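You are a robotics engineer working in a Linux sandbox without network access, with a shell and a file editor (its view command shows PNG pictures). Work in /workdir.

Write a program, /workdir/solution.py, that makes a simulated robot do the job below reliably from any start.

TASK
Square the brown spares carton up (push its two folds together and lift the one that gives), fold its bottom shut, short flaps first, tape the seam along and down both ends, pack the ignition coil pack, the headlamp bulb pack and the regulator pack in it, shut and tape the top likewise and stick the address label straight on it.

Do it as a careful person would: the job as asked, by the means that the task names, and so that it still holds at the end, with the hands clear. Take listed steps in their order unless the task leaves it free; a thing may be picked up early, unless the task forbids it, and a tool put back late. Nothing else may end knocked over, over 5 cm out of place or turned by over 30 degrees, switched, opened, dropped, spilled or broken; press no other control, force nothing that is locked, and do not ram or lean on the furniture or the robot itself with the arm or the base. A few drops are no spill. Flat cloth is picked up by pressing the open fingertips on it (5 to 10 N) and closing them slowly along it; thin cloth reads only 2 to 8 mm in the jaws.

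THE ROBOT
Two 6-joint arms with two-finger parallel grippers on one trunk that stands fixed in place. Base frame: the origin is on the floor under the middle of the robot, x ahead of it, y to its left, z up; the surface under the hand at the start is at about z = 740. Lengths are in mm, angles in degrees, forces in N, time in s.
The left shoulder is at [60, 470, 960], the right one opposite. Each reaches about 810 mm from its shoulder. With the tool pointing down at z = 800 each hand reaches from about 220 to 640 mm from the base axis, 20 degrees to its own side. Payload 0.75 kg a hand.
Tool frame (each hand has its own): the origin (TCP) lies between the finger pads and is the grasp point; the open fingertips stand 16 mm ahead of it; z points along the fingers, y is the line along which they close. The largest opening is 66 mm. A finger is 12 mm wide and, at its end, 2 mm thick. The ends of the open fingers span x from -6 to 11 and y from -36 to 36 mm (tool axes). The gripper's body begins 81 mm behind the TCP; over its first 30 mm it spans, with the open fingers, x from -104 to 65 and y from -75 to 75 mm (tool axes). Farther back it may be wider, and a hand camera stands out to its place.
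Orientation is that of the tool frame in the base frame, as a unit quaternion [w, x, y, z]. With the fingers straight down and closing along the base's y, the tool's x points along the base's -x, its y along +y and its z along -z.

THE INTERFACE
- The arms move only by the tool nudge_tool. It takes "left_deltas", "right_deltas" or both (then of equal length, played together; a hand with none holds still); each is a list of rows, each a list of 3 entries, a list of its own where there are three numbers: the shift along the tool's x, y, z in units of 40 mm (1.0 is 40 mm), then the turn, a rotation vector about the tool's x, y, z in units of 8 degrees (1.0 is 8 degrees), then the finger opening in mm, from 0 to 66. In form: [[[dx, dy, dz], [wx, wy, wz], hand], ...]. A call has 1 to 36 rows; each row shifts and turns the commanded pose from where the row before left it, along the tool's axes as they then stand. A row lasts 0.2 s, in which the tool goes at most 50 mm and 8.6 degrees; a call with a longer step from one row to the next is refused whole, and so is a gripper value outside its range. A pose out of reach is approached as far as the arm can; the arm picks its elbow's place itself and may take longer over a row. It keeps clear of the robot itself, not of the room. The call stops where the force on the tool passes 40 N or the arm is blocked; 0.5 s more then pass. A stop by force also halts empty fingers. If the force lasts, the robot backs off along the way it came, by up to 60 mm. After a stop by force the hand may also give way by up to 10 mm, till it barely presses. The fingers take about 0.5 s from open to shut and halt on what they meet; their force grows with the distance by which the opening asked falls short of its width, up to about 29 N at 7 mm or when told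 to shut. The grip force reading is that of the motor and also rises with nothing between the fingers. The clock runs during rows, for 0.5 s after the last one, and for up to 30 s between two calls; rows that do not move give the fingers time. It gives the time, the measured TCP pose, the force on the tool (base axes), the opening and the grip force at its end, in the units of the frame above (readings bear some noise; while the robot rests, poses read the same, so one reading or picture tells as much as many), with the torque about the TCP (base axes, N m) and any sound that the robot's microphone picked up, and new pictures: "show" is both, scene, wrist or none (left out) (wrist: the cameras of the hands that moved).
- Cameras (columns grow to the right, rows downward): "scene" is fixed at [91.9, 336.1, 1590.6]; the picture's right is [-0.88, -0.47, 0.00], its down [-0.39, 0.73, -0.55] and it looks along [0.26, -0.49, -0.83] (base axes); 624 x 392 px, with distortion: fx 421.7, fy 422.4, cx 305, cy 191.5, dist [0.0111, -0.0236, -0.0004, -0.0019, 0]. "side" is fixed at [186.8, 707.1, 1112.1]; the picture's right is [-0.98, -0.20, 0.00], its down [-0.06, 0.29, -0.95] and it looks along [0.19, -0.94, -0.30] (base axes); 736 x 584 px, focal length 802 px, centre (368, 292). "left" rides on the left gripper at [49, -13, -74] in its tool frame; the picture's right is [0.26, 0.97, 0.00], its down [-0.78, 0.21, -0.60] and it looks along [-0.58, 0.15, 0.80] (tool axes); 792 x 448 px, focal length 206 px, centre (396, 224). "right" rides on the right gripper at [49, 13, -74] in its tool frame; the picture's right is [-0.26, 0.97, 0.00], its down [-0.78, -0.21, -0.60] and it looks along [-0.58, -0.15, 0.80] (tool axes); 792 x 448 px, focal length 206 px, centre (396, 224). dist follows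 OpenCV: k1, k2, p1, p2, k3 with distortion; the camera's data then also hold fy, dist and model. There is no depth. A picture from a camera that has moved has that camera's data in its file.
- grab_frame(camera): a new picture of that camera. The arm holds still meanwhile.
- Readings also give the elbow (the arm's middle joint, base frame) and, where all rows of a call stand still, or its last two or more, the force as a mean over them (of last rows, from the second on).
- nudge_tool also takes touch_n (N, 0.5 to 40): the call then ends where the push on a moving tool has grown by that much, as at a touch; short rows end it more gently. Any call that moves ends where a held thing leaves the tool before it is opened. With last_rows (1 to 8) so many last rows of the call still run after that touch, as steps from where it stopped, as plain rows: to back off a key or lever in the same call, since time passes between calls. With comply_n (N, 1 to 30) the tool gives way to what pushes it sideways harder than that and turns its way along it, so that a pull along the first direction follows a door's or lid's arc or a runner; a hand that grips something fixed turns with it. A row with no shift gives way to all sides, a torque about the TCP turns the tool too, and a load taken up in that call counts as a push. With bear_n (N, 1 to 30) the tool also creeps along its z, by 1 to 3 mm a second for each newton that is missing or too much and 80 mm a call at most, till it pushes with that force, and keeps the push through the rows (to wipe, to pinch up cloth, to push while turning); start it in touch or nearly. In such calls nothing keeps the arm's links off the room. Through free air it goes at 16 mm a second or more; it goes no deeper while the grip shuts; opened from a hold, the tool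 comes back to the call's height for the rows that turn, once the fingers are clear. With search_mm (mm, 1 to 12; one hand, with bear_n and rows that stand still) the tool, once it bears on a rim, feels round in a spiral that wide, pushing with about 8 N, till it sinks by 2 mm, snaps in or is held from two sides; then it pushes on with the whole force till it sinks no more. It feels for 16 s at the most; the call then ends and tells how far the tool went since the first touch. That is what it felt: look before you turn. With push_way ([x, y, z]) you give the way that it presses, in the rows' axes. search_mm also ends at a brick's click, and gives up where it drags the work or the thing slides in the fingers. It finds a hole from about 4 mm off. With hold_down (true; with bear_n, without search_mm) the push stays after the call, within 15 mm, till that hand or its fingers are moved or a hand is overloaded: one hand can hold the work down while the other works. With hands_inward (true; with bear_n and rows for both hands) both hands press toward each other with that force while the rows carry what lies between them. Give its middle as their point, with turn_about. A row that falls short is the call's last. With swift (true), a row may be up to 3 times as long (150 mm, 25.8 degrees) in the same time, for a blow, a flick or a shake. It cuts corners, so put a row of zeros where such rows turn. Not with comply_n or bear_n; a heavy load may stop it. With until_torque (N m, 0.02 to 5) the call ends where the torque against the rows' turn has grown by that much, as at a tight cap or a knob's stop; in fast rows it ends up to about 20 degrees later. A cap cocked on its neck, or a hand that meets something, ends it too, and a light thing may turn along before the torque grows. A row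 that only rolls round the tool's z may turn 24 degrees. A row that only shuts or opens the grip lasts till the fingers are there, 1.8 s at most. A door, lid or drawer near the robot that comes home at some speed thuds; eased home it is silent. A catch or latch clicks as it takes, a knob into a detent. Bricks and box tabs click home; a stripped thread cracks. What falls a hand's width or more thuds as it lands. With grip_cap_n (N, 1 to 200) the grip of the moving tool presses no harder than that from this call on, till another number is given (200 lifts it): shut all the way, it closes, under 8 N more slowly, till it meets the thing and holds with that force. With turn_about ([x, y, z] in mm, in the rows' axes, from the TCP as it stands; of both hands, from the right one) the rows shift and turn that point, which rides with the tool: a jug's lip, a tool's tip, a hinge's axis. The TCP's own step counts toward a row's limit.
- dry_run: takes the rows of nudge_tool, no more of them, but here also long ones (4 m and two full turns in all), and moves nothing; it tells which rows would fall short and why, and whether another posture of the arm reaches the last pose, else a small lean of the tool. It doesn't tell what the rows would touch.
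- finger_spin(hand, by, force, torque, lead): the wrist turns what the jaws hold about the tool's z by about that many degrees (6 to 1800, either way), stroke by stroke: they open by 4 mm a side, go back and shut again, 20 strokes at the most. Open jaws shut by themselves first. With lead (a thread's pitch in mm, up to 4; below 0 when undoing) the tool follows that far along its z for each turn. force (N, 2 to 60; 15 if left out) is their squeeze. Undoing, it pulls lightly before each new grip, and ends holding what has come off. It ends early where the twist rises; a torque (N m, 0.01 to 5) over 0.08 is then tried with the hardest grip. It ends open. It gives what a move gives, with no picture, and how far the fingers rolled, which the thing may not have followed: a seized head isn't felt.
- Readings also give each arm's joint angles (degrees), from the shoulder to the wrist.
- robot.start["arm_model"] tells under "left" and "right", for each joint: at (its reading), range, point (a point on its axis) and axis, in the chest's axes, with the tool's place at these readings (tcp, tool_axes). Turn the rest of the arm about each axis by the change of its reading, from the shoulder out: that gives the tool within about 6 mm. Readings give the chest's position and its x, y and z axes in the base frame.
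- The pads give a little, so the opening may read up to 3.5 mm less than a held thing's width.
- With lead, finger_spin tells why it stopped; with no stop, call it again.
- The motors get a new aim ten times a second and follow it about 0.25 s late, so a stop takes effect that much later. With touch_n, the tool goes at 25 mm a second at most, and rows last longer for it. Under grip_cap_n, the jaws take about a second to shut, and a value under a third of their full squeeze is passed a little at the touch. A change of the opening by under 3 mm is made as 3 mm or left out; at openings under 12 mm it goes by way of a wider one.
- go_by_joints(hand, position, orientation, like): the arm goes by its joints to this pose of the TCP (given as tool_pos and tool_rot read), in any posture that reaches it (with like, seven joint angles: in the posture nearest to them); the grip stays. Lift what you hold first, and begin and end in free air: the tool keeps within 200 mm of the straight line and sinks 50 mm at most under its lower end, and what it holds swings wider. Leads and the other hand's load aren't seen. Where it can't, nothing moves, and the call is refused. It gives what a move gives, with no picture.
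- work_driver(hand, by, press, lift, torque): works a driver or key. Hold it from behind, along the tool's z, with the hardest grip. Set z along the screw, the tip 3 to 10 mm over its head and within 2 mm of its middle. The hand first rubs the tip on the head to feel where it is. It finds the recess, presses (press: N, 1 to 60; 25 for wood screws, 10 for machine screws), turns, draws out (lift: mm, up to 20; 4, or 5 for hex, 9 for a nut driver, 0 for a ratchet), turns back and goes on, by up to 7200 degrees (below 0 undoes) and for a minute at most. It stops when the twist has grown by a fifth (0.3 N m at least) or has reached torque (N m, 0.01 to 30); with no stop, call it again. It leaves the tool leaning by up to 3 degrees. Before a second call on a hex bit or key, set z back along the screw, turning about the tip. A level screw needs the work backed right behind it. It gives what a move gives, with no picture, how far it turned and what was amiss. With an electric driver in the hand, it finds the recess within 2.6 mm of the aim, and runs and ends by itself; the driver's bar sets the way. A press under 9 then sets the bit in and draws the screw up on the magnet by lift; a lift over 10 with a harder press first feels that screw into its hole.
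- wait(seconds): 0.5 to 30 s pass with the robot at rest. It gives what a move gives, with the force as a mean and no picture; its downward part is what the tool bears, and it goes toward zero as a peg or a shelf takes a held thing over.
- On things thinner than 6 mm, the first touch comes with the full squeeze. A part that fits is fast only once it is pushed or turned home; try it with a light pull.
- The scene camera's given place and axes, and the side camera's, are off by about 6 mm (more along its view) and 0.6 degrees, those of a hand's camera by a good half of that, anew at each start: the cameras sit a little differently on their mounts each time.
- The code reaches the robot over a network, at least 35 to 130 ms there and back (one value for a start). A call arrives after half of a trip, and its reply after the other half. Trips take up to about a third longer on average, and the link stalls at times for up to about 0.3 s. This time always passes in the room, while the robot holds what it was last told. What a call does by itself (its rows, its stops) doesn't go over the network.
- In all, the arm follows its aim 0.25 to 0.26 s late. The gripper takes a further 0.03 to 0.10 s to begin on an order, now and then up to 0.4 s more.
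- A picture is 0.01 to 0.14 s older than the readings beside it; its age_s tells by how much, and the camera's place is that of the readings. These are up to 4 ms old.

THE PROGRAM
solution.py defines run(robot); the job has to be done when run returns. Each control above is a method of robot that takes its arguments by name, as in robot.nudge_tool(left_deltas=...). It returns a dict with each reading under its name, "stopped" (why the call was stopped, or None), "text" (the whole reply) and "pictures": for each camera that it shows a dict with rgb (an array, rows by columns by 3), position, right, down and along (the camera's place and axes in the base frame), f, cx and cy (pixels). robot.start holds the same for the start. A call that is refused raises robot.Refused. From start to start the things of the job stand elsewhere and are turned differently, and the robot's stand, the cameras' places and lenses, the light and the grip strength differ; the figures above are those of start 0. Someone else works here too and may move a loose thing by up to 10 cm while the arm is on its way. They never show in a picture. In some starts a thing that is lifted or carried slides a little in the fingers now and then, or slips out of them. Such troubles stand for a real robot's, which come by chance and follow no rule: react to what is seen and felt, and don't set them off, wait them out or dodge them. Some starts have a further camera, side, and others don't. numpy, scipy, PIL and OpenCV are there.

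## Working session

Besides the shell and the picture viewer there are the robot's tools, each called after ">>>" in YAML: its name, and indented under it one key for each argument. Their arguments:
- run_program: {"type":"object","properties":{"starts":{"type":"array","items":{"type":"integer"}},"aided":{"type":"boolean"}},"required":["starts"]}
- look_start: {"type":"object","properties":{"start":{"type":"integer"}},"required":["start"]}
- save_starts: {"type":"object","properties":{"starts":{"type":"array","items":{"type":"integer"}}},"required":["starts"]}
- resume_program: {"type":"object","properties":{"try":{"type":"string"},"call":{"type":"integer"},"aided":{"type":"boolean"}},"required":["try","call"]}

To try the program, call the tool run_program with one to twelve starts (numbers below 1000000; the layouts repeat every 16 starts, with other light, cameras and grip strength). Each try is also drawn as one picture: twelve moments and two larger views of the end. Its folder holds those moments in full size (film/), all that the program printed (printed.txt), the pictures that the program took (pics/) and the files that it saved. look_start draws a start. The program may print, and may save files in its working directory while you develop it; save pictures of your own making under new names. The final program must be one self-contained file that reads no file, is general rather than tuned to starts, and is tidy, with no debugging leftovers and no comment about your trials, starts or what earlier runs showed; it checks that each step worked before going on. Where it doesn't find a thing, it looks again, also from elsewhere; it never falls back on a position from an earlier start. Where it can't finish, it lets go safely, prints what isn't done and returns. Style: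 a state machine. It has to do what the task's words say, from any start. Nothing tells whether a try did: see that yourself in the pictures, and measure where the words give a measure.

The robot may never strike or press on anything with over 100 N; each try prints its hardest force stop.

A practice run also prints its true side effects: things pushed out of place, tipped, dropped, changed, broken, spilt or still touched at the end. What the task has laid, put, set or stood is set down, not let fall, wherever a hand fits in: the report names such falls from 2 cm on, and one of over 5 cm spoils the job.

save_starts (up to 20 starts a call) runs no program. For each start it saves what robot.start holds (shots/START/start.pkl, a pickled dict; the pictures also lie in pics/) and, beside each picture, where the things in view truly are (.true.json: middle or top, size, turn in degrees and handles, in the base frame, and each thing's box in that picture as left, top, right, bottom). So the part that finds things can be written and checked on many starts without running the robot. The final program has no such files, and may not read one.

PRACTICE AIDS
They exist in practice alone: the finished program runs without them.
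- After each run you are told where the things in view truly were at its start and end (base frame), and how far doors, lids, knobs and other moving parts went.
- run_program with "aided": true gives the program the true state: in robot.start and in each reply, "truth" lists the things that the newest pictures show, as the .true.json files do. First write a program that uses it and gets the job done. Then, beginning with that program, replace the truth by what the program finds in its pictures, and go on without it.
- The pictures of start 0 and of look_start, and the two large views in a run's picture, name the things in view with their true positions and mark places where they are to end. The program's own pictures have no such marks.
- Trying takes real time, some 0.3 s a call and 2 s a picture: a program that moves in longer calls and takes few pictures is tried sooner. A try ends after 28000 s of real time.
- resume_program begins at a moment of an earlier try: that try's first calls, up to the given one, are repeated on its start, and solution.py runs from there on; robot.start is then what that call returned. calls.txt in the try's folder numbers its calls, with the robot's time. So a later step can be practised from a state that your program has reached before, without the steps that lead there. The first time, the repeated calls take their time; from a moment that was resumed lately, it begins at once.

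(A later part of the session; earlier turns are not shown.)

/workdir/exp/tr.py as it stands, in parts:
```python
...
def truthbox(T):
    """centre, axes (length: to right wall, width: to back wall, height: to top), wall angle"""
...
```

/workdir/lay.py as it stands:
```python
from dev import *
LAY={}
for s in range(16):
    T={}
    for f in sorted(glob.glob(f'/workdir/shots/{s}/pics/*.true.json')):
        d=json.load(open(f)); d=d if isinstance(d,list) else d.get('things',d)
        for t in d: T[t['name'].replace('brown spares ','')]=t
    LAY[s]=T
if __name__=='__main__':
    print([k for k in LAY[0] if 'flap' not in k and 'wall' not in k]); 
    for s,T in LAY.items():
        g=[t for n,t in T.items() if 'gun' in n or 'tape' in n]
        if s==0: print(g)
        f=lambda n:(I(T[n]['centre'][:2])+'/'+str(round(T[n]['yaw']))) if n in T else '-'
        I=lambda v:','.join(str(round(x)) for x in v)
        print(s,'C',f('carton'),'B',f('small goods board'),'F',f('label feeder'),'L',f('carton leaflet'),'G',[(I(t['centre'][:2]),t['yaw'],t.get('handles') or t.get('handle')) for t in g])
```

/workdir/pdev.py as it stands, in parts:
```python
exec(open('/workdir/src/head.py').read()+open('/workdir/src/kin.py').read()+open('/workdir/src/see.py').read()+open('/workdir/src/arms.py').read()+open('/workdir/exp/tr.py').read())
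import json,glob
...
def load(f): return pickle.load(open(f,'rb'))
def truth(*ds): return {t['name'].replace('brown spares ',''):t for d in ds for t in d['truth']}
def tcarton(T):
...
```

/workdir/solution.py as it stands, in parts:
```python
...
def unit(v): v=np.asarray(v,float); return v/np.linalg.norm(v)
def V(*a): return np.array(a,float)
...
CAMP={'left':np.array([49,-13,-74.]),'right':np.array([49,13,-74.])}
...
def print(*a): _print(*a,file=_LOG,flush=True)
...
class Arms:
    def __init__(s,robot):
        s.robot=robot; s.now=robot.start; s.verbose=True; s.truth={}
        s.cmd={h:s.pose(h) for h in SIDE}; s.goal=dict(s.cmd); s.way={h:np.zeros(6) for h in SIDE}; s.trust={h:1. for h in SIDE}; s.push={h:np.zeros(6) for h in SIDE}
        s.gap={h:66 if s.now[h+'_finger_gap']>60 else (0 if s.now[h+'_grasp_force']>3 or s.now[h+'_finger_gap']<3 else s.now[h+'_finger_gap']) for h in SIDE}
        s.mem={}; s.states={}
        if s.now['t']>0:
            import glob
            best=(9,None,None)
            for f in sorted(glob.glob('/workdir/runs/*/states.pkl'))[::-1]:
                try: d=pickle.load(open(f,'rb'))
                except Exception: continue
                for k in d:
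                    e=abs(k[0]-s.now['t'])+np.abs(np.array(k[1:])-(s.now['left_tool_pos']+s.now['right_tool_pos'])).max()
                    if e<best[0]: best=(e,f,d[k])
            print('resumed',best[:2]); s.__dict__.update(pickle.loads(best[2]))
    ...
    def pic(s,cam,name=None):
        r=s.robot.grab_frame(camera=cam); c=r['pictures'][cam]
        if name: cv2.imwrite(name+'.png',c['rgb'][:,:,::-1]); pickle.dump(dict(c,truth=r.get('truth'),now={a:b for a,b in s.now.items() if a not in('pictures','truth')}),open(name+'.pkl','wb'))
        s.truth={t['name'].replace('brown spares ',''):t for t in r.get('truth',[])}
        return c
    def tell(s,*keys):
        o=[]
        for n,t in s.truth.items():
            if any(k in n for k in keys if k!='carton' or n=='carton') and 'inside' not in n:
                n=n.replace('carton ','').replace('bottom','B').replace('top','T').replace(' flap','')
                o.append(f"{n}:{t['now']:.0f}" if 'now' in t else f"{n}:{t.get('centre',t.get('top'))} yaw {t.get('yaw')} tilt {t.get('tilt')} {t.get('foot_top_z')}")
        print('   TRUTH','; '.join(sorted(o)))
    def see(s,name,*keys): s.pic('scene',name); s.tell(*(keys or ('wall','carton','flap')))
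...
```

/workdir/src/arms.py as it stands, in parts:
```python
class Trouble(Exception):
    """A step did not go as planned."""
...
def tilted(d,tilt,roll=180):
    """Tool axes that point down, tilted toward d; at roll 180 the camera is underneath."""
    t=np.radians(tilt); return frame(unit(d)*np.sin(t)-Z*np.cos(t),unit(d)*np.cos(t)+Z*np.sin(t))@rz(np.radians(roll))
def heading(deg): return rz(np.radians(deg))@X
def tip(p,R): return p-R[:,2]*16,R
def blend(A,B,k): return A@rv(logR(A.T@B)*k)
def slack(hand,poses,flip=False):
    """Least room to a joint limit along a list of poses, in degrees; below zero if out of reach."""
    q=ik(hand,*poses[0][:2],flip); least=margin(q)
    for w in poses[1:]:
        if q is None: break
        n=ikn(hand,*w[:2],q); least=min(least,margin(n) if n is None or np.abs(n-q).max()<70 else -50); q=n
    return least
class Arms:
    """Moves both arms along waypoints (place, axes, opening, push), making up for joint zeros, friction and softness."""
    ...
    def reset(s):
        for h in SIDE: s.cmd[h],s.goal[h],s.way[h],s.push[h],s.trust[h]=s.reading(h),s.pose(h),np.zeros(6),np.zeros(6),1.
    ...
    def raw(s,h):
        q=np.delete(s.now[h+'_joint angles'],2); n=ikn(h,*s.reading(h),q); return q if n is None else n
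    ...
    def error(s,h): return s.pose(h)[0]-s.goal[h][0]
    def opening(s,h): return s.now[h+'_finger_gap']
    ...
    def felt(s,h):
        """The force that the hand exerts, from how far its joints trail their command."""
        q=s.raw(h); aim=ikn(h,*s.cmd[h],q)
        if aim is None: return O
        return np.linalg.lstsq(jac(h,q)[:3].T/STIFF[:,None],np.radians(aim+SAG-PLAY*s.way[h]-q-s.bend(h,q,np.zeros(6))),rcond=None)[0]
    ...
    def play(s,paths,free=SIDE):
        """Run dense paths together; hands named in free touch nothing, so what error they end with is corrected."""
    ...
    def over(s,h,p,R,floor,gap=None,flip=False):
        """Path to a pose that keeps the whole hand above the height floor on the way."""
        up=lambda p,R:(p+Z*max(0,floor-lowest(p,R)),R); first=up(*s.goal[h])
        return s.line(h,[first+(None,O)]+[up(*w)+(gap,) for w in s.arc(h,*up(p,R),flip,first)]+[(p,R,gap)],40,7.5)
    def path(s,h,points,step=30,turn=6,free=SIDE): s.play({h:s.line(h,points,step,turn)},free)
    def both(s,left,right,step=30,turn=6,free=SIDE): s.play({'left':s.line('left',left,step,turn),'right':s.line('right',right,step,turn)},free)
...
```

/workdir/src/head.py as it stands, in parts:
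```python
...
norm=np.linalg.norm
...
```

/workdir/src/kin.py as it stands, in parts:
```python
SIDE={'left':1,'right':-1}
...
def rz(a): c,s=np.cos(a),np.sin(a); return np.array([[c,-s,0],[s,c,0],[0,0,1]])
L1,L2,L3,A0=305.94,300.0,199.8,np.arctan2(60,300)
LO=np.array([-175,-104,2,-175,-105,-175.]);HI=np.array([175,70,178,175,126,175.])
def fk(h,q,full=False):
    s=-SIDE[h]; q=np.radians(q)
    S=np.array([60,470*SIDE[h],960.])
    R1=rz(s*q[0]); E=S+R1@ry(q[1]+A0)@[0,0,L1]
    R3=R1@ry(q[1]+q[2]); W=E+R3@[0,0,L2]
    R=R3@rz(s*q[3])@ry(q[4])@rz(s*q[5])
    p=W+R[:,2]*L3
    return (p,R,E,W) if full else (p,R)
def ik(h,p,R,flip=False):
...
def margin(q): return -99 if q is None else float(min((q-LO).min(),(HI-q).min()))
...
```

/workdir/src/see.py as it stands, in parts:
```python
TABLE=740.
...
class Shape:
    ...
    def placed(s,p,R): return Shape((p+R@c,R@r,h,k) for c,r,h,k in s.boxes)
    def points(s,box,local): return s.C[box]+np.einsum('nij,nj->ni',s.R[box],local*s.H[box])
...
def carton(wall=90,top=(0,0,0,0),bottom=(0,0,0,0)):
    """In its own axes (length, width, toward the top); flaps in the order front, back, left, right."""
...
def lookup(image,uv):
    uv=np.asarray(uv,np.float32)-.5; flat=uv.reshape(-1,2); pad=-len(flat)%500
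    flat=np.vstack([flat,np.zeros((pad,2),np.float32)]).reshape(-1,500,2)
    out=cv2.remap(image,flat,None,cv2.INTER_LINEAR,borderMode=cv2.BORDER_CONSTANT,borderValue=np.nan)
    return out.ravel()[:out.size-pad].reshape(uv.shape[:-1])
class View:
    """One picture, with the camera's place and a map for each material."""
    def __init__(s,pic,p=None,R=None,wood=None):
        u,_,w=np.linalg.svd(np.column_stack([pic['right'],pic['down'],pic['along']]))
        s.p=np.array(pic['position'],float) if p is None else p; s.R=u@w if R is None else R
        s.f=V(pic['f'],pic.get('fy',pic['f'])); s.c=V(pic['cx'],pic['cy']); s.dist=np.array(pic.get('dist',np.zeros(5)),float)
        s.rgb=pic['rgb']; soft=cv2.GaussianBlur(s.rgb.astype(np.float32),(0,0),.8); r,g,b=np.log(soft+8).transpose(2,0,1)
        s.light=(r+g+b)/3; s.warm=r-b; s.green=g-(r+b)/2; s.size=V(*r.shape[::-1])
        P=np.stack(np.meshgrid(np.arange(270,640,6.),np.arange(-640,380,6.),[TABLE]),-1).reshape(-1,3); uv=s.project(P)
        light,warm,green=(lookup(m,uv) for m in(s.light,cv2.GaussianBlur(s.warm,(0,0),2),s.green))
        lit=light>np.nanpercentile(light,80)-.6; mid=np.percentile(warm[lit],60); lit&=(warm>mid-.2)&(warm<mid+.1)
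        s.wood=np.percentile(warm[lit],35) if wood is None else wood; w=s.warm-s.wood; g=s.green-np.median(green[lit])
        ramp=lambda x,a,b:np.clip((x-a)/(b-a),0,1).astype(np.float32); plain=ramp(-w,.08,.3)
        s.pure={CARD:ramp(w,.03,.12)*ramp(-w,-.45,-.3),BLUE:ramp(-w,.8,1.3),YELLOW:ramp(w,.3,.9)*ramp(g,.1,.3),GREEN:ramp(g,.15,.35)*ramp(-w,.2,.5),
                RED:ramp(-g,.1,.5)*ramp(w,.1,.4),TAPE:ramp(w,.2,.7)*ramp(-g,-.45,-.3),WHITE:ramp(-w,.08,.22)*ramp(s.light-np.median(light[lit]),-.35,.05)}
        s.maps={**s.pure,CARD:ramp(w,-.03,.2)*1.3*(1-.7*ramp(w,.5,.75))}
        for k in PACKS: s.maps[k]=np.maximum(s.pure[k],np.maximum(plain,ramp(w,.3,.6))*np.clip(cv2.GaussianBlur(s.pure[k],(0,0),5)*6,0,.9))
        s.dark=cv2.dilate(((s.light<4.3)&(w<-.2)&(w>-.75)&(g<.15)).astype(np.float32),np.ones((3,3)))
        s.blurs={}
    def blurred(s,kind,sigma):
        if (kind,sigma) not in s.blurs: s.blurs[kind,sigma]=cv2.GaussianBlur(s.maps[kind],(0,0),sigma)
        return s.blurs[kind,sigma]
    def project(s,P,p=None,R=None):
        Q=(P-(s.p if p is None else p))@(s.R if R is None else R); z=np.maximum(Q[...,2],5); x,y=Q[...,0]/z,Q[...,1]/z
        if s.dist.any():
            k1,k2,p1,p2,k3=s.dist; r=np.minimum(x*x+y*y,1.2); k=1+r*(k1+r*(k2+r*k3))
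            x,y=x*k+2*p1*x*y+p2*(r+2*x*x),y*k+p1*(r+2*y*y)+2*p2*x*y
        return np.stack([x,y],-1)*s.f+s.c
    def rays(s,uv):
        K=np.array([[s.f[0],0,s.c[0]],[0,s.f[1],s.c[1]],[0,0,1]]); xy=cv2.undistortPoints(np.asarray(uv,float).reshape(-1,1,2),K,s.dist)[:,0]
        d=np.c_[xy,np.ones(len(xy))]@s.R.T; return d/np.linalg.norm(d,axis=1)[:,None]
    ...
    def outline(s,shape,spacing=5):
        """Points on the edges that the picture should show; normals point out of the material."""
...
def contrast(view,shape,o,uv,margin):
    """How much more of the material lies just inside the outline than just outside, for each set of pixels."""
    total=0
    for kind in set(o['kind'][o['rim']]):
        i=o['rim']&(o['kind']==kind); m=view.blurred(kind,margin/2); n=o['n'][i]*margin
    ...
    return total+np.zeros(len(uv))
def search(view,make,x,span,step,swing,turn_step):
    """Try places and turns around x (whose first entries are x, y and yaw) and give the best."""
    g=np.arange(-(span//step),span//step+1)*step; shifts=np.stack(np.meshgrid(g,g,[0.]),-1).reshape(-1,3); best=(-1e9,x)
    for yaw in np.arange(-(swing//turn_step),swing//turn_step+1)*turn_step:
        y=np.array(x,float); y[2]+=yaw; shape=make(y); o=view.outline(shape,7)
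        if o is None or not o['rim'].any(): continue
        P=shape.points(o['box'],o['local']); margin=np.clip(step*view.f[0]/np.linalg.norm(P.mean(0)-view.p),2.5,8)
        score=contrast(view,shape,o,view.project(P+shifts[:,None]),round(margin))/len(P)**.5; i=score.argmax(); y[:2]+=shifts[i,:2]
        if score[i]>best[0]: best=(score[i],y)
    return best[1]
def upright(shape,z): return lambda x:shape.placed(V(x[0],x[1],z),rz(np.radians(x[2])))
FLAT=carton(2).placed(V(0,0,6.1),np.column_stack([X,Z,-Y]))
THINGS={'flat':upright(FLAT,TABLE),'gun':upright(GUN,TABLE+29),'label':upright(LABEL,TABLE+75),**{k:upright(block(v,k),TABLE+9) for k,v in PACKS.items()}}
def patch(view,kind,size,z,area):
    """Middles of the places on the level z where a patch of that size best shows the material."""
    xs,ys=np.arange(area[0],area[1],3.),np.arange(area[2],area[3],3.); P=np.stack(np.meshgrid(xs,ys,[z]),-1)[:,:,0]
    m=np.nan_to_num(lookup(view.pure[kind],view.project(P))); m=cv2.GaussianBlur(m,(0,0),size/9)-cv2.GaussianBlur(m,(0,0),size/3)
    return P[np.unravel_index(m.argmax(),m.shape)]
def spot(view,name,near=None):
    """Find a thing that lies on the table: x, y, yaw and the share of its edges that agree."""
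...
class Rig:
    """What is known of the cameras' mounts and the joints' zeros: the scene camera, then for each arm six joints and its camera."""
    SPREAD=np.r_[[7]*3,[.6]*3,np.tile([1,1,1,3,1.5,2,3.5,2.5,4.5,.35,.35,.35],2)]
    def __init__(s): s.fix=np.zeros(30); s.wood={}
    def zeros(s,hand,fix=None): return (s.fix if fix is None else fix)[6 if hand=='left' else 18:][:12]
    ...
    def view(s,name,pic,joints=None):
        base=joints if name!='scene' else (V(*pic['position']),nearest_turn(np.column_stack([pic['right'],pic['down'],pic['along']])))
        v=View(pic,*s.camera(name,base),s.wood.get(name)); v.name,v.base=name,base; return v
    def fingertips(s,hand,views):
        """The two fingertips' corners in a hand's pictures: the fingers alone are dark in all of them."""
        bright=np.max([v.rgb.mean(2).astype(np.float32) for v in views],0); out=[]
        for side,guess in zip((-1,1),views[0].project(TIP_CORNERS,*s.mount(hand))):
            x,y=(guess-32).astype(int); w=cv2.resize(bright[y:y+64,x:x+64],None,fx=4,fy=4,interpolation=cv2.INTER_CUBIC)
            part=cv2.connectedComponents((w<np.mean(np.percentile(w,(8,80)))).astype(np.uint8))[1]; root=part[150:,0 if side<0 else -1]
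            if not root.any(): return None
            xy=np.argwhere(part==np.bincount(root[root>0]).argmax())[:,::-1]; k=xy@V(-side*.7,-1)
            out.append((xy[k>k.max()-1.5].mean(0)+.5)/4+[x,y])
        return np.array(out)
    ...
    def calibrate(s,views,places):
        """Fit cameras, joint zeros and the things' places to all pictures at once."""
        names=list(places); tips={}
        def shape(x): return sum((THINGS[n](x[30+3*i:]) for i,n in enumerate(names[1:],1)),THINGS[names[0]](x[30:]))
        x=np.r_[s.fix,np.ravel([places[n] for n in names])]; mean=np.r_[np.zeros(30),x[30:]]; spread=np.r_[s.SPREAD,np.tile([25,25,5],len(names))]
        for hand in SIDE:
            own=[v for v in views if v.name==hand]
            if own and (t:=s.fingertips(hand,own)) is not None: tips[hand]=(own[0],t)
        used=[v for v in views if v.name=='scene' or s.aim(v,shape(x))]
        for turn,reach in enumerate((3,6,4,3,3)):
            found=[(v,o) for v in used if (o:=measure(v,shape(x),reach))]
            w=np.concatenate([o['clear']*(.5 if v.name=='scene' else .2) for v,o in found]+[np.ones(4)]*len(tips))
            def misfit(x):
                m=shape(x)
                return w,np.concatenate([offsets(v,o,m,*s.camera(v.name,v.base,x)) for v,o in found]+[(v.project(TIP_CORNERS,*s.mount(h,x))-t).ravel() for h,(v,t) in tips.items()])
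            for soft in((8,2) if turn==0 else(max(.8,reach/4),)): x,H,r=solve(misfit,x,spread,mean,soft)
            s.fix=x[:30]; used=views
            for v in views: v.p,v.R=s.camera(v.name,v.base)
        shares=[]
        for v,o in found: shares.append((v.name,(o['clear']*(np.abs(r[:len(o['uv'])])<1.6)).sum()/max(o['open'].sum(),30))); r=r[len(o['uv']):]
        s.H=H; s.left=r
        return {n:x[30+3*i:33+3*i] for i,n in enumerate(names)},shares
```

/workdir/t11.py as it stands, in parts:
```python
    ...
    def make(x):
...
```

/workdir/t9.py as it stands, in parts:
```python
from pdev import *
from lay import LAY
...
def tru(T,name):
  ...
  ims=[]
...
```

```bash
cd /workdir; python3 - <<'E'
import re
s=open('src/see.py').read()
old=s[s.index("    def __init__(s,pic,p=None,R=None,wood=None):"):s.index("        ramp=lambda")]
new='''    def __init__(s,pic,p,R,levels=None):
        s.p,s.R=p,R; s.f=V(pic['f'],pic.get('fy',pic['f'])); s.c=V(pic['cx'],pic['cy']); s.dist=np.array(pic.get('dist',np.zeros(5)),float)
        s.rgb=pic['rgb']; soft=cv2.GaussianBlur(s.rgb.astype(np.float32),(0,0),.8); r,g,b=np.log(soft+8).transpose(2,0,1)
        s.light=(r+g+b)/3; s.warm=r-b; s.green=g-(r+b)/2; s.size=V(*r.shape[::-1])
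        s.levels=s.table_levels() if levels is None else levels; w,g,light=s.warm-s.levels[0],s.green-s.levels[1],s.light-s.levels[2]
'''
s=s.replace(old,new).replace("ramp(s.light-np.median(light[lit]),-.35,.05)","ramp(light,-.35,.05)")
s=s.replace("    def blurred(s,kind,sigma):",'''    def table_levels(s):
        """Warmth, greenness and brightness of the bare table."""
        uv=s.project(np.stack(np.meshgrid(np.arange(270,640,6.),np.arange(-640,380,6.),[TABLE]),-1).reshape(-1,3))
        light,warm,green=(lookup(m,uv) for m in(s.light,cv2.GaussianBlur(s.warm,(0,0),2),s.green))
        lit=light>np.nanpercentile(light,80)-.6; mid=np.percentile(warm[lit],60); lit&=(warm>mid-.2)&(warm<mid+.1)
        return V(np.percentile(warm[lit],35),np.median(green[lit]),np.median(light[lit]))
    def blurred(s,kind,sigma):''')
old=s[s.index("def search("):s.index("def upright(")]
new='''def search(views,make,x,span,step,swing,turn_step):
    """Try places and turns around x (whose first entries are x, y and yaw) and give the best."""
    g=np.arange(-(span//step),span//step+1)*step; shifts=np.stack(np.meshgrid(g,g,[0.]),-1).reshape(-1,3); best=(-1e9,x)
    for yaw in np.arange(-(swing//turn_step),swing//turn_step+1)*turn_step:
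        y=np.array(x,float); y[2]+=yaw; shape=make(y); score=np.zeros(len(shifts))
        for view in views:
            o=view.outline(shape,7)
            if o is None or not o['rim'].any(): continue
            P=shape.points(o['box'],o['local']); margin=np.clip(step*view.f[0]/norm(P.mean(0)-view.p),2.5,8)
            score+=contrast(view,shape,o,view.project(P+shifts[:,None]),round(margin))/len(P)**.5
        y[:2]+=shifts[score.argmax(),:2]
        if score.max()>best[0]: best=(score.max(),y)
    return best[1]
'''
s=s.replace(old,new).replace("search(view,make","search([view],make")
s=s.replace("s.wood={}","s.levels={}").replace("s.rig.wood","s.rig.levels").replace("s.wood.get(name)","s.levels.get(name)")
s=s.replace("        s.H=H; s.left=r\n","")
s=s.replace("def patch(",'''def lying(x):
    """The carton on its front wall: that wall's middle, yaw and the angle of the end walls."""
    u=heading(x[2]); a=np.radians(x[3])
    return carton(x[3]).placed(V(x[0],x[1],TABLE+3.5)+75*(u*np.cos(a)+Z*np.sin(a)),np.column_stack([u,Z,np.cross(u,Z)]))
def patch(''')
open('src/see.py','w').write(s)
s=open('src/arms.py').read()
s=s.replace("def heading(deg): return rz(np.radians(deg))@X\n","")
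open('src/arms.py','w').write(s)
s=open('src/kin.py').read()
s=s.replace("L1,L2,L3,A0=","def heading(deg): return rz(np.radians(deg))@X\ndef shoulder(h): return V(60,470*SIDE[h],960)\nL1,L2,L3,A0=")
open('src/kin.py','w').write(s)
E
cat > src/j1.py <<'E'

SURVEY={'left':((300,70,910,0,45,200),(430,140,920,-70,20,220),(390,0,920,-30,30,150),(440,20,910,-110,50,150),(380,260,980,-90,50,120)),
        'right':((310,-300,960,-20,35,150),(300,-310,950,50,50,210),(430,-480,910,100,30,210),(440,-440,930,110,0,130),(400,-520,940,80,50,110))}
PARKS=[V(a,-42,128,0,75,0) for a in(0,-35,35,-70,70)]+[V(a,10,90,0,5,0) for a in(-35,70)]
def hidden_share(hand,q,eye,points):
    """The share of the points that the arm hides from the eye."""
    p,R,elbow,wrist=fk(hand,q,True); k=np.linspace(0,1,7)[:,None]; rays=points-eye; rays/=norm(rays,axis=1)[:,None]
    balls=np.vstack([a+(b-a)*k for a,b in((shoulder(hand),elbow),(elbow,wrist),(wrist,p))])
    return (norm(np.cross(rays[:,None],balls-eye),axis=2)<np.r_[[45]*15,60,95,100,85,55,40]).any(1).mean()
def vantage(hand,target,far=270,tilt=40,swing=0):
    """A pose from which the hand's camera sees the target just ahead of the fingers."""
    R=tilted(rz(np.radians(swing))@((target-shoulder(hand))*[1,1,0]),tilt); return target-R@(CAMP[hand]+far*V(-.17,0,.98)),R
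class Looking:
    """Finding things with the cameras."""
    def view(s,name):
        pic=s.robot.grab_frame(camera=name)['pictures'][name]
        return s.rig.view(name,pic,None if name=='scene' else s.arms.raw(name))
    def park(s,floor):
        """Take both arms out of the scene camera's way."""
        eye=V(*s.robot.start['pictures']['scene']['position']) if s.eye is None else s.eye; s.eye=eye
        area=np.stack(np.meshgrid(np.arange(280,620,40.),np.arange(-620,320,40.),[760]),-1).reshape(-1,3)
        s.arms.play({h:s.arms.over(h,*fk(h,min(PARKS,key=lambda q:round(hidden_share(h,q,eye,area)*25))),floor,66) for h in SIDE})
    def locate(s,what,make,x,spread,cameras,target=None,floor=None,least=.4,wide=(110,7,36,6)):
        """Fit a model near x; failing that search widely, then look again from elsewhere."""
        for swing in(None,0,25):
            if swing is not None:
                if target is None: break
                s.arms.play({h:s.arms.over(h,*vantage(h,target,swing=swing*SIDE[h]),floor) for h in SIDE if h in cameras})
            views=[s.view(c) for c in cameras]; found=fit(views,make,search(views,make,x,15,3,6,3),spread)
            if found[2]<least+.2:
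                other=fit(views,make,search(views,make,search(views,make,x,*wide),9,3,4,2),spread)
                if other[2]>found[2]+.05: found=other
            if found[2]>=least and found[1][:2].max()<3: return found[0]
        raise Trouble(f'the {what} is not to be seen')
    def survey(s):
        """Look over the table from several places; find the things and calibrate cameras and joints on them."""
        s.rig.fix=np.zeros(30); s.rig.levels={}; s.arms.reset(); s.park(900); scene=s.view('scene'); views=[scene]
        for poses in zip(*SURVEY.values()):
            s.arms.play({h:s.arms.over(h,V(*w[:3]),tilted(heading(w[3]),*w[4:]),860) for h,w in zip(SURVEY,poses)})
            views+=[s.view(h) for h in SIDE]
        s.rig.levels={c:np.median([v.levels for v in views if v.name==c],0) for c in('scene',*SIDE)}
        seen={n:spot(scene,n) for n in THINGS}; places={n:x for n,(x,share) in seen.items() if share>.45}
        if len(places)<3: raise Trouble('too few things are in sight')
        for _ in range(2):
            s.places,shares=s.rig.calibrate(views,places); places=dict(s.places)
            if len(places)==len(THINGS): break
            for n in set(THINGS)-set(places):
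                x,_,share=max((fit(views,THINGS[n],spot(v,n)[0],(8,8,6)) for v in views[::1+(n=='flat')]),key=lambda f:f[2]*(f[1][:2].max()<2))
                if share<.35: raise Trouble(f'the {n} is not to be seen')
                places[n]=x
        s.arms.reset()
        if min(np.median([a for n,a in shares if n==c]) for c in('scene',*SIDE))<.35: raise Trouble('the pictures do not agree')
        return 'draw_near'
def fold_contact(p,d,tilt,roll,gap,push=None):
    """Waypoint at which the inner edge of the outer fingertip is at p, facing along d."""
    R=tilted(d,tilt,roll); return p-R@V(0,gap/2*np.sign(R[:,1]@-d),16),R,gap,push
def opening_path(left,right,u,slide,force,angles):
    """Both hands' waypoints while the right fold rises; the carton slides away from the packs meanwhile."""
    out=[],[]
    for a in angles:
        t=np.radians(a); fold=right-Z*5+150*(u*(np.cos(t)-1)+Z*np.sin(t)); shift=u*slide*np.interp(a,(25,75),(0,1))
        push=unit(fold-left)*min(force,norm(fold-left)/(52*np.sin(t)))
        out[0].append(fold_contact(left+shift,u,np.interp(a,(35,80),(25,43)),90,0,push*[1,1,0]-Z)); out[1].append(fold_contact(fold+shift,-u,17,-90,66,-push))
    return out
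def folds(x):
    u=heading(x[2]); c=V(x[0],x[1],TABLE); return c-u*185,c+u*185,u
def free_slide(x):
    """How far the flat carton at x can slide along itself within the left hand's reach; None if it lies too far off."""
    for slide in range(90,0,-10):
        if slack('left',opening_path(*folds(x),slide+15,9,range(25,96,10))[0])>4: return slide
class Erecting:
    """From the flat carton to a tube that stands bottom up."""
    def find_flat(s):
        s.places['flat']=x=s.locate('carton',THINGS['flat'],s.places['flat'],(8,8,5),('scene',*SIDE),V(*s.places['flat'][:2],TABLE),880); return x
    def draw_near(s):
        """Draw the flat carton toward the robot if the left hand would not reach it."""
        x=s.places['flat']; goal=x.copy()
        while goal[0]>385 and (goal[0]>430 or (free_slide(goal) or 0)<50): goal[0]-=5
        if x[0]-goal[0]<15: return 'square'
        def press(x,up,push=O): u=heading(x[2]); return tip(V(x[0],x[1],TABLE+7+up)-u*5,tilted(np.cross(Z,u),0))+(66,push)
        s.arms.play({'left':s.arms.over('left',*vantage('left',V(*x[:2],TABLE),330),880),'right':s.arms.over('right',*press(x,110)[:2],850,66)})
        seen=s.find_flat()
        if norm(seen[:2]-x[:2])>15: return 'draw_near'
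        s.arms.path('right',[press(seen,15)]); s.arms.path('right',[press(seen,0,-Z*8)],4,free=())
        s.arms.path('right',[press(goal,0,-Z*8-X*3),press(goal,0,-Z*4),press(goal,10),press(goal,110)],12,free=())
        s.places['flat']=goal; return 'square'
    def square(s):
        """Push the two folds together, lift the right one, and bend the creases far enough for the tube to stay square."""
        A=s.arms; x=s.places['flat']; left,right,u=folds(x)
        L=lambda p,push=O:fold_contact(p,u,25,90,0,push); R=lambda p,push=O:fold_contact(p,-u,17,-90,66,push)
        A.play({'left':A.over('left',*L(left-u*12+Z*100)[:2],830,66),'right':A.over('right',*R(right+u*15+Z*100)[:2],830,66)})
        seen=s.find_flat()
        if norm(seen[:2]-x[:2])>25 or free_slide(seen) is None: return 'draw_near'
        left,right,u=folds(seen); A.both([L(left-u*12+Z*60)],[R(right+u*15+Z*60)]); A.both([L(left-u*12+Z*14)],[R(right+u*15+Z*14)],15)
        A.both([L(left-u*12+Z*2,-Z*5)],[R(right+u*15+Z*2,-Z*5)],3,free=())
        left=left+Z*(A.error('left')[2]+3); right=right+Z*(A.error('right')[2]+10.5)
        A.both([L(left-u*12),L(left),L(left,u*6)],[R(right+u*15),R(right),R(right,-u*6)],3,free=())
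        span=lambda:norm(right-left+lift+A.error('right')-A.error('left')); lift=O; flat=span(); slide=free_slide(seen)
        lift=V(*(u*-14)[:2],58)
        for force in(14,17,20,23,26):
            A.both(*opening_path(left,right,u,slide,force*1.,[25]) if 0 else([L(left,u*force-Z)],[R(right+lift,-unit(right+lift-left)*force)]),4,free=())
            print('gave',force,flat-span()); s.tell()
            if flat-span()>6: break
        else: raise Trouble('the carton does not give')
        A.both(*opening_path(left,right,u,slide,force,np.linspace(28,60,14)),free=()); s.tell()
        A.both(*opening_path(left,right,u,slide,force,np.linspace(62,95,14)),free=()); s.tell()
        hinge=right-Z*5+u*(slide-150); lift=hinge+Z*150-right; print('span',flat-span())
        def lean(a,share):
            t=np.radians(a); p=hinge+150*(u*np.cos(t)+Z*np.sin(t)); return R(p,unit(hinge-u*(50+(a-94)*1.8)-p)*9*share)
        A.both([(None,None,None,O)],[lean(95,1)],free=()); p=A.goal['left'][0]; c=hinge-u*110
        A.path('left',[(p-u*6+Z*12,),(p-u*60+Z*160,None,66),vantage('left',c+Z*75,380)],free=())
        A.path('right',[lean(a,1) for a in np.linspace(95,138,18)],free=()); s.tell()
        A.path('right',[lean(a,.3) for a in np.linspace(138,92,14)]+[R(hinge+u*30+Z*165),R(hinge+u*60+Z*230)],free=()); s.tell()
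        s.places['tube']=V(c[0],c[1],seen[2],86); return 'upend'
    def upend(s):
        return None
E
cat > src/j9.py <<'E'

class Job(Looking,Erecting):
    def __init__(s,robot):
        s.robot=robot; s.rig=Rig(); s.arms=Arms(robot,s.rig); s.eye=None; s.places={}; s.state='survey'
    def step(s):
        s.state=getattr(s,s.state)()
    def work(s):
        while s.state: s.step()
def run(robot):
    Job(robot).work()
E
cat > src/dev.py <<'E'

import glob,traceback
class Proxy:
    def __init__(s,r): s.r=r; s.start=s.last=r.start; s.n=0; s.Refused=r.Refused; s.truth={}; s.pics=0; s.note(r.start)
    def note(s,r):
        for t in r.get('truth') or []: s.truth[t['name'].replace('brown spares ','')]=dict(t,n=s.n)
    def __getattr__(s,name):
        f=getattr(s.r,name)
        def call(**k):
            r=f(**k); s.n+=1; s.last=r; s.note(r)
            if name=='grab_frame':
                c=k['camera']; pickle.dump(dict(r['pictures'][c],truth=r.get('truth'),now={a:b for a,b in r.items() if a not in('pictures','truth')}),open(f'p{s.n}_{c}.pkl','wb'))
            else:
                if r['stopped']: print('  STOP',s.n,r['stopped'][:150])
                for l in r['text'].split('\n'):
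                    if 'heard' in l or 'out of reach' in l or 'fell short' in l or 'falls short' in l: print('   >>',s.n,l[:160])
            return r
        return call
def _key(r): return (r['t'],*r['left_tool_pos'],*r['right_tool_pos'])
def I(v): return ' '.join(str(int(round(x))) for x in v)
def _tell(s,name=None,cams=('scene',)):
    r=s.robot; n=r.n
    if not AIDED: return
    for c in cams:
        try: pic=r.grab_frame(camera=c)['pictures'][c]
        except Exception: continue
        if name: cv2.imwrite(name+c[1]+'.png',pic['rgb'][:,:,::-1])
    T={k:t for k,t in r.truth.items() if t['n']>n}; A=s.arms
    try: c,B,th=truthbox(T); o=f"c {I(c)} l {np.degrees(np.arctan2(B[1,0],B[0,0])):.0f}/{np.degrees(np.arcsin(B[2,0])):.0f} hz {B[2,2]:.2f} th {th:.0f}"
    except Exception: o='-'
    fl=lambda e:'/'.join(str(round(T[k]['now'])) if (k:=f'carton {w} {e} flap') in T else '-' for w in('front','back','left','right'))
    print('   T',name or '',o,'B',fl('bottom'),'T',fl('top'),'|',*[f"{h[0]} e {I(A.error(h))} f {I(A.felt(h))} g{A.opening(h):.0f}" for h in SIDE])
Job.tell=_tell
_fit=fit
def fit(views,make,x,spread,*a,**k):
    f=_fit(views,make,x,spread,*a,**k)
    if JOB.state!='survey': print('   fit',JOB.robot.n,np.round(f[0],1).tolist(),np.round(f[1][:4],1).tolist(),round(f[2],2))
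    return f
_cal=Rig.calibrate
def _calibrate(s,views,places):
    p,sh=_cal(s,views,places); print('   cal',' '.join(f'{n}:{I(x)}' for n,x in p.items()),'|',I([100*a for n,a in sh]),'| q',I(s.fix[6:12]),',',I(s.fix[18:24])); return p,sh
Rig.calibrate=_calibrate
def run(robot):
    global JOB,AIDED
    P=Proxy(robot); JOB=job=Job(P); states={}; AIDED='truth' in robot.start or any('truth' in x for x in [robot.start])
    if robot.start['t']>0:
        best=(9,None,None)
        for f in sorted(glob.glob('/workdir/runs/*/job.pkl'))[::-1]:
            try: d=pickle.load(open(f,'rb'))
            except Exception: continue
            for k in d:
                e=np.abs(np.array(k)-_key(robot.start)).max()
                if e<best[0]-1e-6: best=(e,f,d[k])
        j,a,r,P.n,P.truth,AIDED=pickle.loads(best[2]); job.__dict__.update(j); job.arms.__dict__.update(a); job.rig.__dict__.update(r); print('resumed',best[:2])
        exec(PATCH,globals())
    step=Job.step; t0=time.time()
    def hooked(s):
        s.arms.now={a:b for a,b in s.arms.now.items() if a not in('pictures','truth')}
        strip=lambda o:{a:b for a,b in o.__dict__.items() if a not in('robot','arms','rig')}
        states[_key(P.last)]=pickle.dumps((strip(s),strip(s.arms),strip(s.rig),P.n,P.truth,AIDED)); pickle.dump(states,open('job.pkl','wb'))
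        print(f"== {s.state} call {P.n} t={P.last['t']:.0f} real={time.time()-t0:.0f}")
        if s.state in UNTIL and P.last is not robot.start: s.state=None; return
        step(s)
    Job.step=hooked
    try: job.work()
    except Exception: print(traceback.format_exc()[-700:]); job.tell('end',('scene','side'))
    print(f"== end call {P.n} t={P.last['t']:.0f} real={time.time()-t0:.0f}")
E
cat > mk.sh <<'E'
#!/bin/bash
# mk.sh "until states" "patch code"
cd /workdir; cat src/{head,devlog,kin,see,arms}.py src/j?.py exp/tr.py src/dev.py > solution.py
printf 'UNTIL="%s".split()\nPATCH="""%s"""\n' "$1" "$2" >> solution.py; python3 -m py_compile solution.py
E
chmod +x mk.sh; ./mk.sh
cat > pj.py <<'E'
import glob as _g
exec(''.join(open(f).read() for f in ['/workdir/src/%s.py'%n for n in('head','kin','see','arms')]+sorted(_g.glob('/workdir/src/j?.py'))+['/workdir/exp/tr.py']))
exec(open('/workdir/pdev.py').read().split('\n',1)[1])
from lay import LAY
exec('def tru'+open('/workdir/t9.py').read().split('def tru')[1].split('if __name__')[0])
def I(v): return ' '.join(str(int(round(x))) for x in v)
E
cat > o1.py <<'E'
from pj import *
for s in range(16):
    x=tru(LAY[s],'flat'); goal=x.copy()
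    while goal[0]>385 and (goal[0]>430 or (free_slide(goal) or 0)<50): goal[0]-=5
    sl=free_slide(goal); l,r,u=folds(goal); P=opening_path(l,r,u,sl or 0,9,range(25,96,5))
    print(s,I(x),'->',I(goal),sl,round(slack('left',[fold_contact(l-u*12+Z*100,u,25,90,0)]+P[0])),round(slack('right',[fold_contact(r+u*15+Z*100,-u,17,-90,66)]+P[1])),[round(slack(h,[vantage(h,V(*x[:2],740),swing=w*SIDE[h])])) for h in SIDE for w in(0,25)])
E
python3 o1.py
```

```text
0 387 -225 -90 -> 387 -225 -90 80 8 54 [30, 24, 21, 29]
1 423 -220 -103 -> 383 -220 -103 30 7 43 [27, 21, 27, 34]
2 403 -175 -97 -> 403 -175 -97 90 8 54 [37, 32, 29, 36]
3 439 -216 -85 -> 429 -216 -85 70 9 48 [26, 20, 30, 37]
4 432 -139 -81 -> 427 -139 -81 90 18 44 [40, 35, 38, 45]
5 464 -196 -85 -> 429 -196 -85 90 9 48 [27, 21, 36, 43]
6 380 -175 -111 -> 380 -175 -111 30 6 39 [38, 34, 26, 33]
7 451 -199 -87 -> 426 -199 -87 90 7 49 [28, 22, 34, 41]
8 382 -275 -93 -> 382 -275 -93 20 5 50 [19, 11, 16, 23]
9 501 -224 -80 -> 426 -224 -80 80 8 46 [16, 3, 39, 46]
10 467 -283 -94 -> 382 -283 -94 None 3 49 [-99, -99, 28, 35]
11 364 -254 -99 -> 364 -254 -99 30 7 41 [26, 20, 15, 23]
12 439 -291 -80 -> 384 -291 -80 40 9 52 [-99, -99, 23, 30]
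13 481 -229 -80 -> 426 -229 -80 70 9 46 [18, 8, 36, 42]
14 465 -213 -85 -> 430 -213 -85 80 7 48 [24, 17, 34, 41]
15 444 -221 -97 -> 399 -221 -97 50 7 51 [25, 18, 30, 37]
```

```bash
cd /workdir; python3 - <<'E'
s=open('src/j1.py').read()
s=s.replace("""    R=tilted(rz(np.radians(swing))@((target-shoulder(hand))*[1,1,0]),tilt); return target-R@(CAMP[hand]+far*V(-.17,0,.98)),R
""","""    R=tilted(rz(np.radians(swing))@((target-shoulder(hand))*[1,1,0]),tilt)
    for more in range(0,200,20):
        p=target-R@(CAMP[hand]+(far+more)*V(-.17,0,.98))
        if margin(ik(hand,p,R))>12: break
    return p,R
""")
s=s.replace("""        x=s.places['flat']; goal=x.copy()
        while goal[0]>385 and (goal[0]>430 or (free_slide(goal) or 0)<50): goal[0]-=5
        if x[0]-goal[0]<15: return 'square'
""","""        x=s.places['flat']; goal=V(min(x[0],420),x[1],-85)
        while goal[0]>375 and free_slide(goal)<70: goal[0]-=5
        if x[0]<435 and free_slide(x)>=min(50,free_slide(goal)-10): return 'square'
""").replace("; None if it lies too far off.",".").replace("        if slack('left',opening_path(*folds(x),slide+15,9,range(25,96,10))[0])>4: return slide\n","        if slack('left',opening_path(*folds(x),slide+15,9,range(25,96,10))[0])>4: return slide\n    return 0\n").replace("free_slide(seen) is None","not free_slide(seen)")
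s=s.replace("A.both(*opening_path(left,right,u,slide,force*1.,[25]) if 0 else([L(left,u*force-Z)],[R(right+lift,-unit(right+lift-left)*force)]),4,free=())","A.both([L(left,u*force-Z)],[R(right+lift,-unit(right+lift-left)*force)],4,free=())")
s=s.replace("s.arms.path('right',[press(seen,0,-Z*8)],4,free=())","s.arms.path('right',[press(seen,0,-Z*10)],4,free=())").replace("[press(goal,0,-Z*8-X*3),press(goal,0,-Z*4),press(goal,10),press(goal,110)],12,free=())","[press(goal,0,-Z*10-X*3),press(goal,0,-Z*4),press(goal,10),press(goal,110)],10,3,free=()); s.tell()")
open('src/j1.py','w').write(s)
s=open('o1.py').read()
s=s.replace("goal=x.copy()","goal=V(min(x[0],420),x[1],-85)").replace("    while goal[0]>385 and (goal[0]>430 or (free_slide(goal) or 0)<50): goal[0]-=5\n","    while goal[0]>375 and free_slide(goal)<70: goal[0]-=5\n    if x[0]<435 and free_slide(x)>=min(50,free_slide(goal)-10): goal=x\n")
open('o1.py','w').write(s)
E
python3 o1.py; ./mk.sh; cat > last.sh <<'E'
#!/bin/bash
# last.sh [grep -v pattern] [n runs]
for d in $(ls -d /workdir/runs/* | tail -${2:-1}); do echo "#${d##*/}"; grep -v -E "${1:-zzz}" $d/log.txt | cut -c1-220; tail -5 $d/printed.txt; done
E
```

```text
0 387 -225 -90 -> 387 -225 -90 80 8 54 [30, 24, 21, 29]
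1 423 -220 -103 -> 420 -220 -85 80 7 49 [27, 21, 27, 34]
2 403 -175 -97 -> 403 -175 -97 90 8 54 [37, 32, 29, 36]
3 439 -216 -85 -> 420 -216 -85 80 8 49 [26, 20, 30, 37]
4 432 -139 -81 -> 432 -139 -81 90 18 43 [40, 35, 38, 45]
5 464 -196 -85 -> 420 -196 -85 90 10 49 [27, 21, 36, 43]
6 380 -175 -111 -> 380 -175 -85 90 17 54 [38, 34, 26, 33]
7 451 -199 -87 -> 420 -199 -85 90 9 49 [28, 22, 34, 41]
8 382 -275 -93 -> 372 -275 -85 50 9 54 [19, 16, 16, 23]
9 501 -224 -80 -> 420 -224 -85 70 9 49 [16, 17, 39, 46]
10 467 -283 -94 -> 375 -283 -85 40 9 54 [16, 14, 28, 35]
11 364 -254 -99 -> 364 -254 -85 80 8 52 [26, 20, 15, 23]
12 439 -291 -80 -> 375 -291 -85 40 7 54 [18, 17, 23, 30]
13 481 -229 -80 -> 420 -229 -85 70 8 50 [18, 15, 36, 42]
14 465 -213 -85 -> 420 -213 -85 80 9 49 [24, 17, 34, 41]
15 444 -221 -97 -> 420 -221 -85 70 9 49 [25, 18, 30, 37]
```

>>> run_program:
  starts: [1]
  aided: true

```text
start 1: the program crashed; ended at 52 s after 20 calls; force stops 0; side effects: none; picture: runs/062_start1/film.png
truly, at the start (base frame, mm): brown spares carton middle [440.0, -147.0, 742.0], turned -103.0 degrees; ignition coil pack middle [372.0, 278.0, 770.0], turned -84.0 degrees; brown spares carton inside top [397.0, -137.0, 818.0], turned -103.0 degrees; headlamp bulb pack middle [339.0, 166.0, 771.0], turned -84.0 degrees; regulator pack middle [429.0, 176.0, 767.0], turned -84.0 degrees; address label middle [546.0, 183.0, 815.0], turned -94.0 degrees; brown spares carton left bottom flap middle [365.0, -93.0, 748.0], turned to 0.0 degrees (shut 90.0, open 0.0); brown spares carton front bottom flap middle [354.0, -127.0, 742.0], turned to 0.0 degrees (shut 90.0, open 0.0); brown spares carton left wall middle [448.0, -112.0, 748.0], turned to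 2.0 degrees (shut 90.0, open 0.0); brown spares carton back bottom flap middle [321.0, -273.0, 751.0], turned to 0.0 degrees (shut 90.0, open 0.0); small goods board middle [379.0, 210.0, 744.0], turned -84.0 degrees; brown spares carton back wall middle [407.0, -293.0, 751.0], turned to 178.0 degrees (shut 90.0, open 0.0); brown spares carton left top flap middle [531.0, -131.0, 748.0], turned to 0.0 degrees (shut 90.0, open 0.0); brown spares carton front top flap middle [527.0, -166.0, 742.0], turned to 0.0 degrees (shut 90.0, open 0.0); brown spares carton back top flap middle [494.0, -312.0, 751.0], turned to 0.0 degrees (shut 90.0, open 0.0); label feeder middle [571.0, 181.0, 777.0], turned -94.0 degrees
truly, at the end (base frame, mm): brown spares carton middle [440.0, -147.0, 742.0], turned -103.0 degrees; ignition coil pack middle [372.0, 278.0, 770.0], turned -84.0 degrees; brown spares carton inside top [397.0, -137.0, 818.0], turned -103.0 degrees; headlamp bulb pack middle [339.0, 166.0, 771.0], turned -84.0 degrees; regulator pack middle [429.0, 176.0, 767.0], turned -84.0 degrees; address label middle [546.0, 183.0, 815.0], turned -94.0 degrees; red tape gun middle [501.0, -499.0, 769.0], turned 20.0 degrees; small goods board middle [379.0, 210.0, 744.0], turned -84.0 degrees; brown spares carton right wall middle [399.0, -327.0, 744.0], turned to 2.0 degrees (shut 90.0, open 0.0); brown spares carton right top flap middle [482.0, -346.0, 744.0], turned to -0.0 degrees (shut 90.0, open 0.0); brown spares carton back wall middle [407.0, -293.0, 751.0], turned to 178.0 degrees (shut 90.0, open 0.0); label feeder middle [571.0, 181.0, 777.0], turned -94.0 degrees; brown spares carton back top flap middle [494.0, -312.0, 751.0], turned to 0.0 degrees (shut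 90.0, open 0.0); brown spares carton right bottom flap middle [317.0, -308.0, 744.0], turned to -0.0 degrees (shut 90.0, open 0.0); brown spares carton back bottom flap middle [321.0, -273.0, 751.0], turned to 0.0 degrees (shut 90.0, open 0.0); brown spares carton left bottom flap middle [365.0, -93.0, 748.0], turned to 0.0 degrees (shut 90.0, open 0.0)
truly, parts that move: brown spares carton left bottom flap turns from 90 (shut) to 0 (open) degrees: 0 at the start, 0 to 0 on the way, 0 at the end; brown spares carton front bottom flap turns from 90 (shut) to 0 (open) degrees: 0 at the start, 0 to 0 on the way, 0 at the end; brown spares carton left wall turns from 90 (shut) to 0 (open) degrees: 2 at the start, 2 to 2 on the way, 2 at the end; brown spares carton back bottom flap turns from 90 (shut) to 0 (open) degrees: 0 at the start, 0 to 0 on the way, 0 at the end; brown spares carton back wall turns from 90 (shut) to 0 (open) degrees: 178 at the start, 178 to 178 on the way, 178 at the end; brown spares carton left top flap turns from 90 (shut) to 0 (open) degrees: 0 at the start, 0 to 0 on the way, 0 at the end; brown spares carton front top flap turns from 90 (shut) to 0 (open) degrees: 0 at the start, 0 to 0 on the way, 0 at the end; brown spares carton back top flap turns from 90 (shut) to 0 (open) degrees: 0 at the start, 0 to 0 on the way, 0 at the end
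Traceback (most recent call last):
  File "solution.py", line 626, in run
    print(f"== end call {P.n} t={P.last['t']:.0f} real={time.time()-t0:.0f}")
                                 ~~~~~~^^^^^
KeyError: 't'
```

```bash
cd /workdir; ./last.sh
```

```text
#062_start1
== survey call 0 t=0 real=0
   cal flat:427 -217 -101 gun:540 -472 21 label:550 185 -4 1:377 279 7 2:345 167 -83 3:434 178 -83 | 82 60 86 84 68 68 70 47 64 79 72 | q 1 0 0 -2 -2 2 , 1 0 0 -1 -2 0
Traceback (most recent call last):
  File "solution.py", line 624, in run
    try: job.work()
         ~~~~~~~~^^
  File "solution.py", line 533, in work
    while s.state: s.step()
                   ~~~~~~^^
  File "solution.py", line 619, in hooked
    states[_key(P.last)]=pickle.dumps((strip(s),strip(s.arms),strip(s.rig),P.n,P.truth,AIDED)); pickle.dump(states,open('job.pkl','wb'))
           ~~~~^^^^^^^^
  File "solution.py", line 578, in _key
    def _key(r): return (r['t'],*r['left_tool_pos'],*r['right_tool_pos'])
                         ~^^^^^
KeyError: 't'

   T end c 424 -220 746 l -103/-0 hz 0.00 th 2 B -/0/0/0 T -/0/-/0 | l e 0 0 0 f 0 0 -1 g66 r e 0 0 0 f 0 0 -1 g66
  File "solution.py", line 626, in run
    print(f"== end call {P.n} t={P.last['t']:.0f} real={time.time()-t0:.0f}")
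                                 ~~~~~~^^^^^
KeyError: 't'
```

```bash
cd /workdir; python3 - <<'E'
s=open('src/dev.py').read()
s=s.replace("r=f(**k); s.n+=1; s.last=r; s.note(r)","r=f(**k); s.n+=1; s.note(r)\n            if 't' in r: s.last=r; s.nt=s.n").replace("s.n=0;","s.n=s.nt=0;")
s=s.replace("strip(s.rig),P.n,P.truth","strip(s.rig),P.nt,P.truth").replace("== {s.state} call {P.n}","== {s.state} call {P.nt}").replace("print('resumed',best[:2])","P.nt=P.n; print('resumed',best[:2])")
open('src/dev.py','w').write(s)
E
./mk.sh
```

```text
(no output)
```

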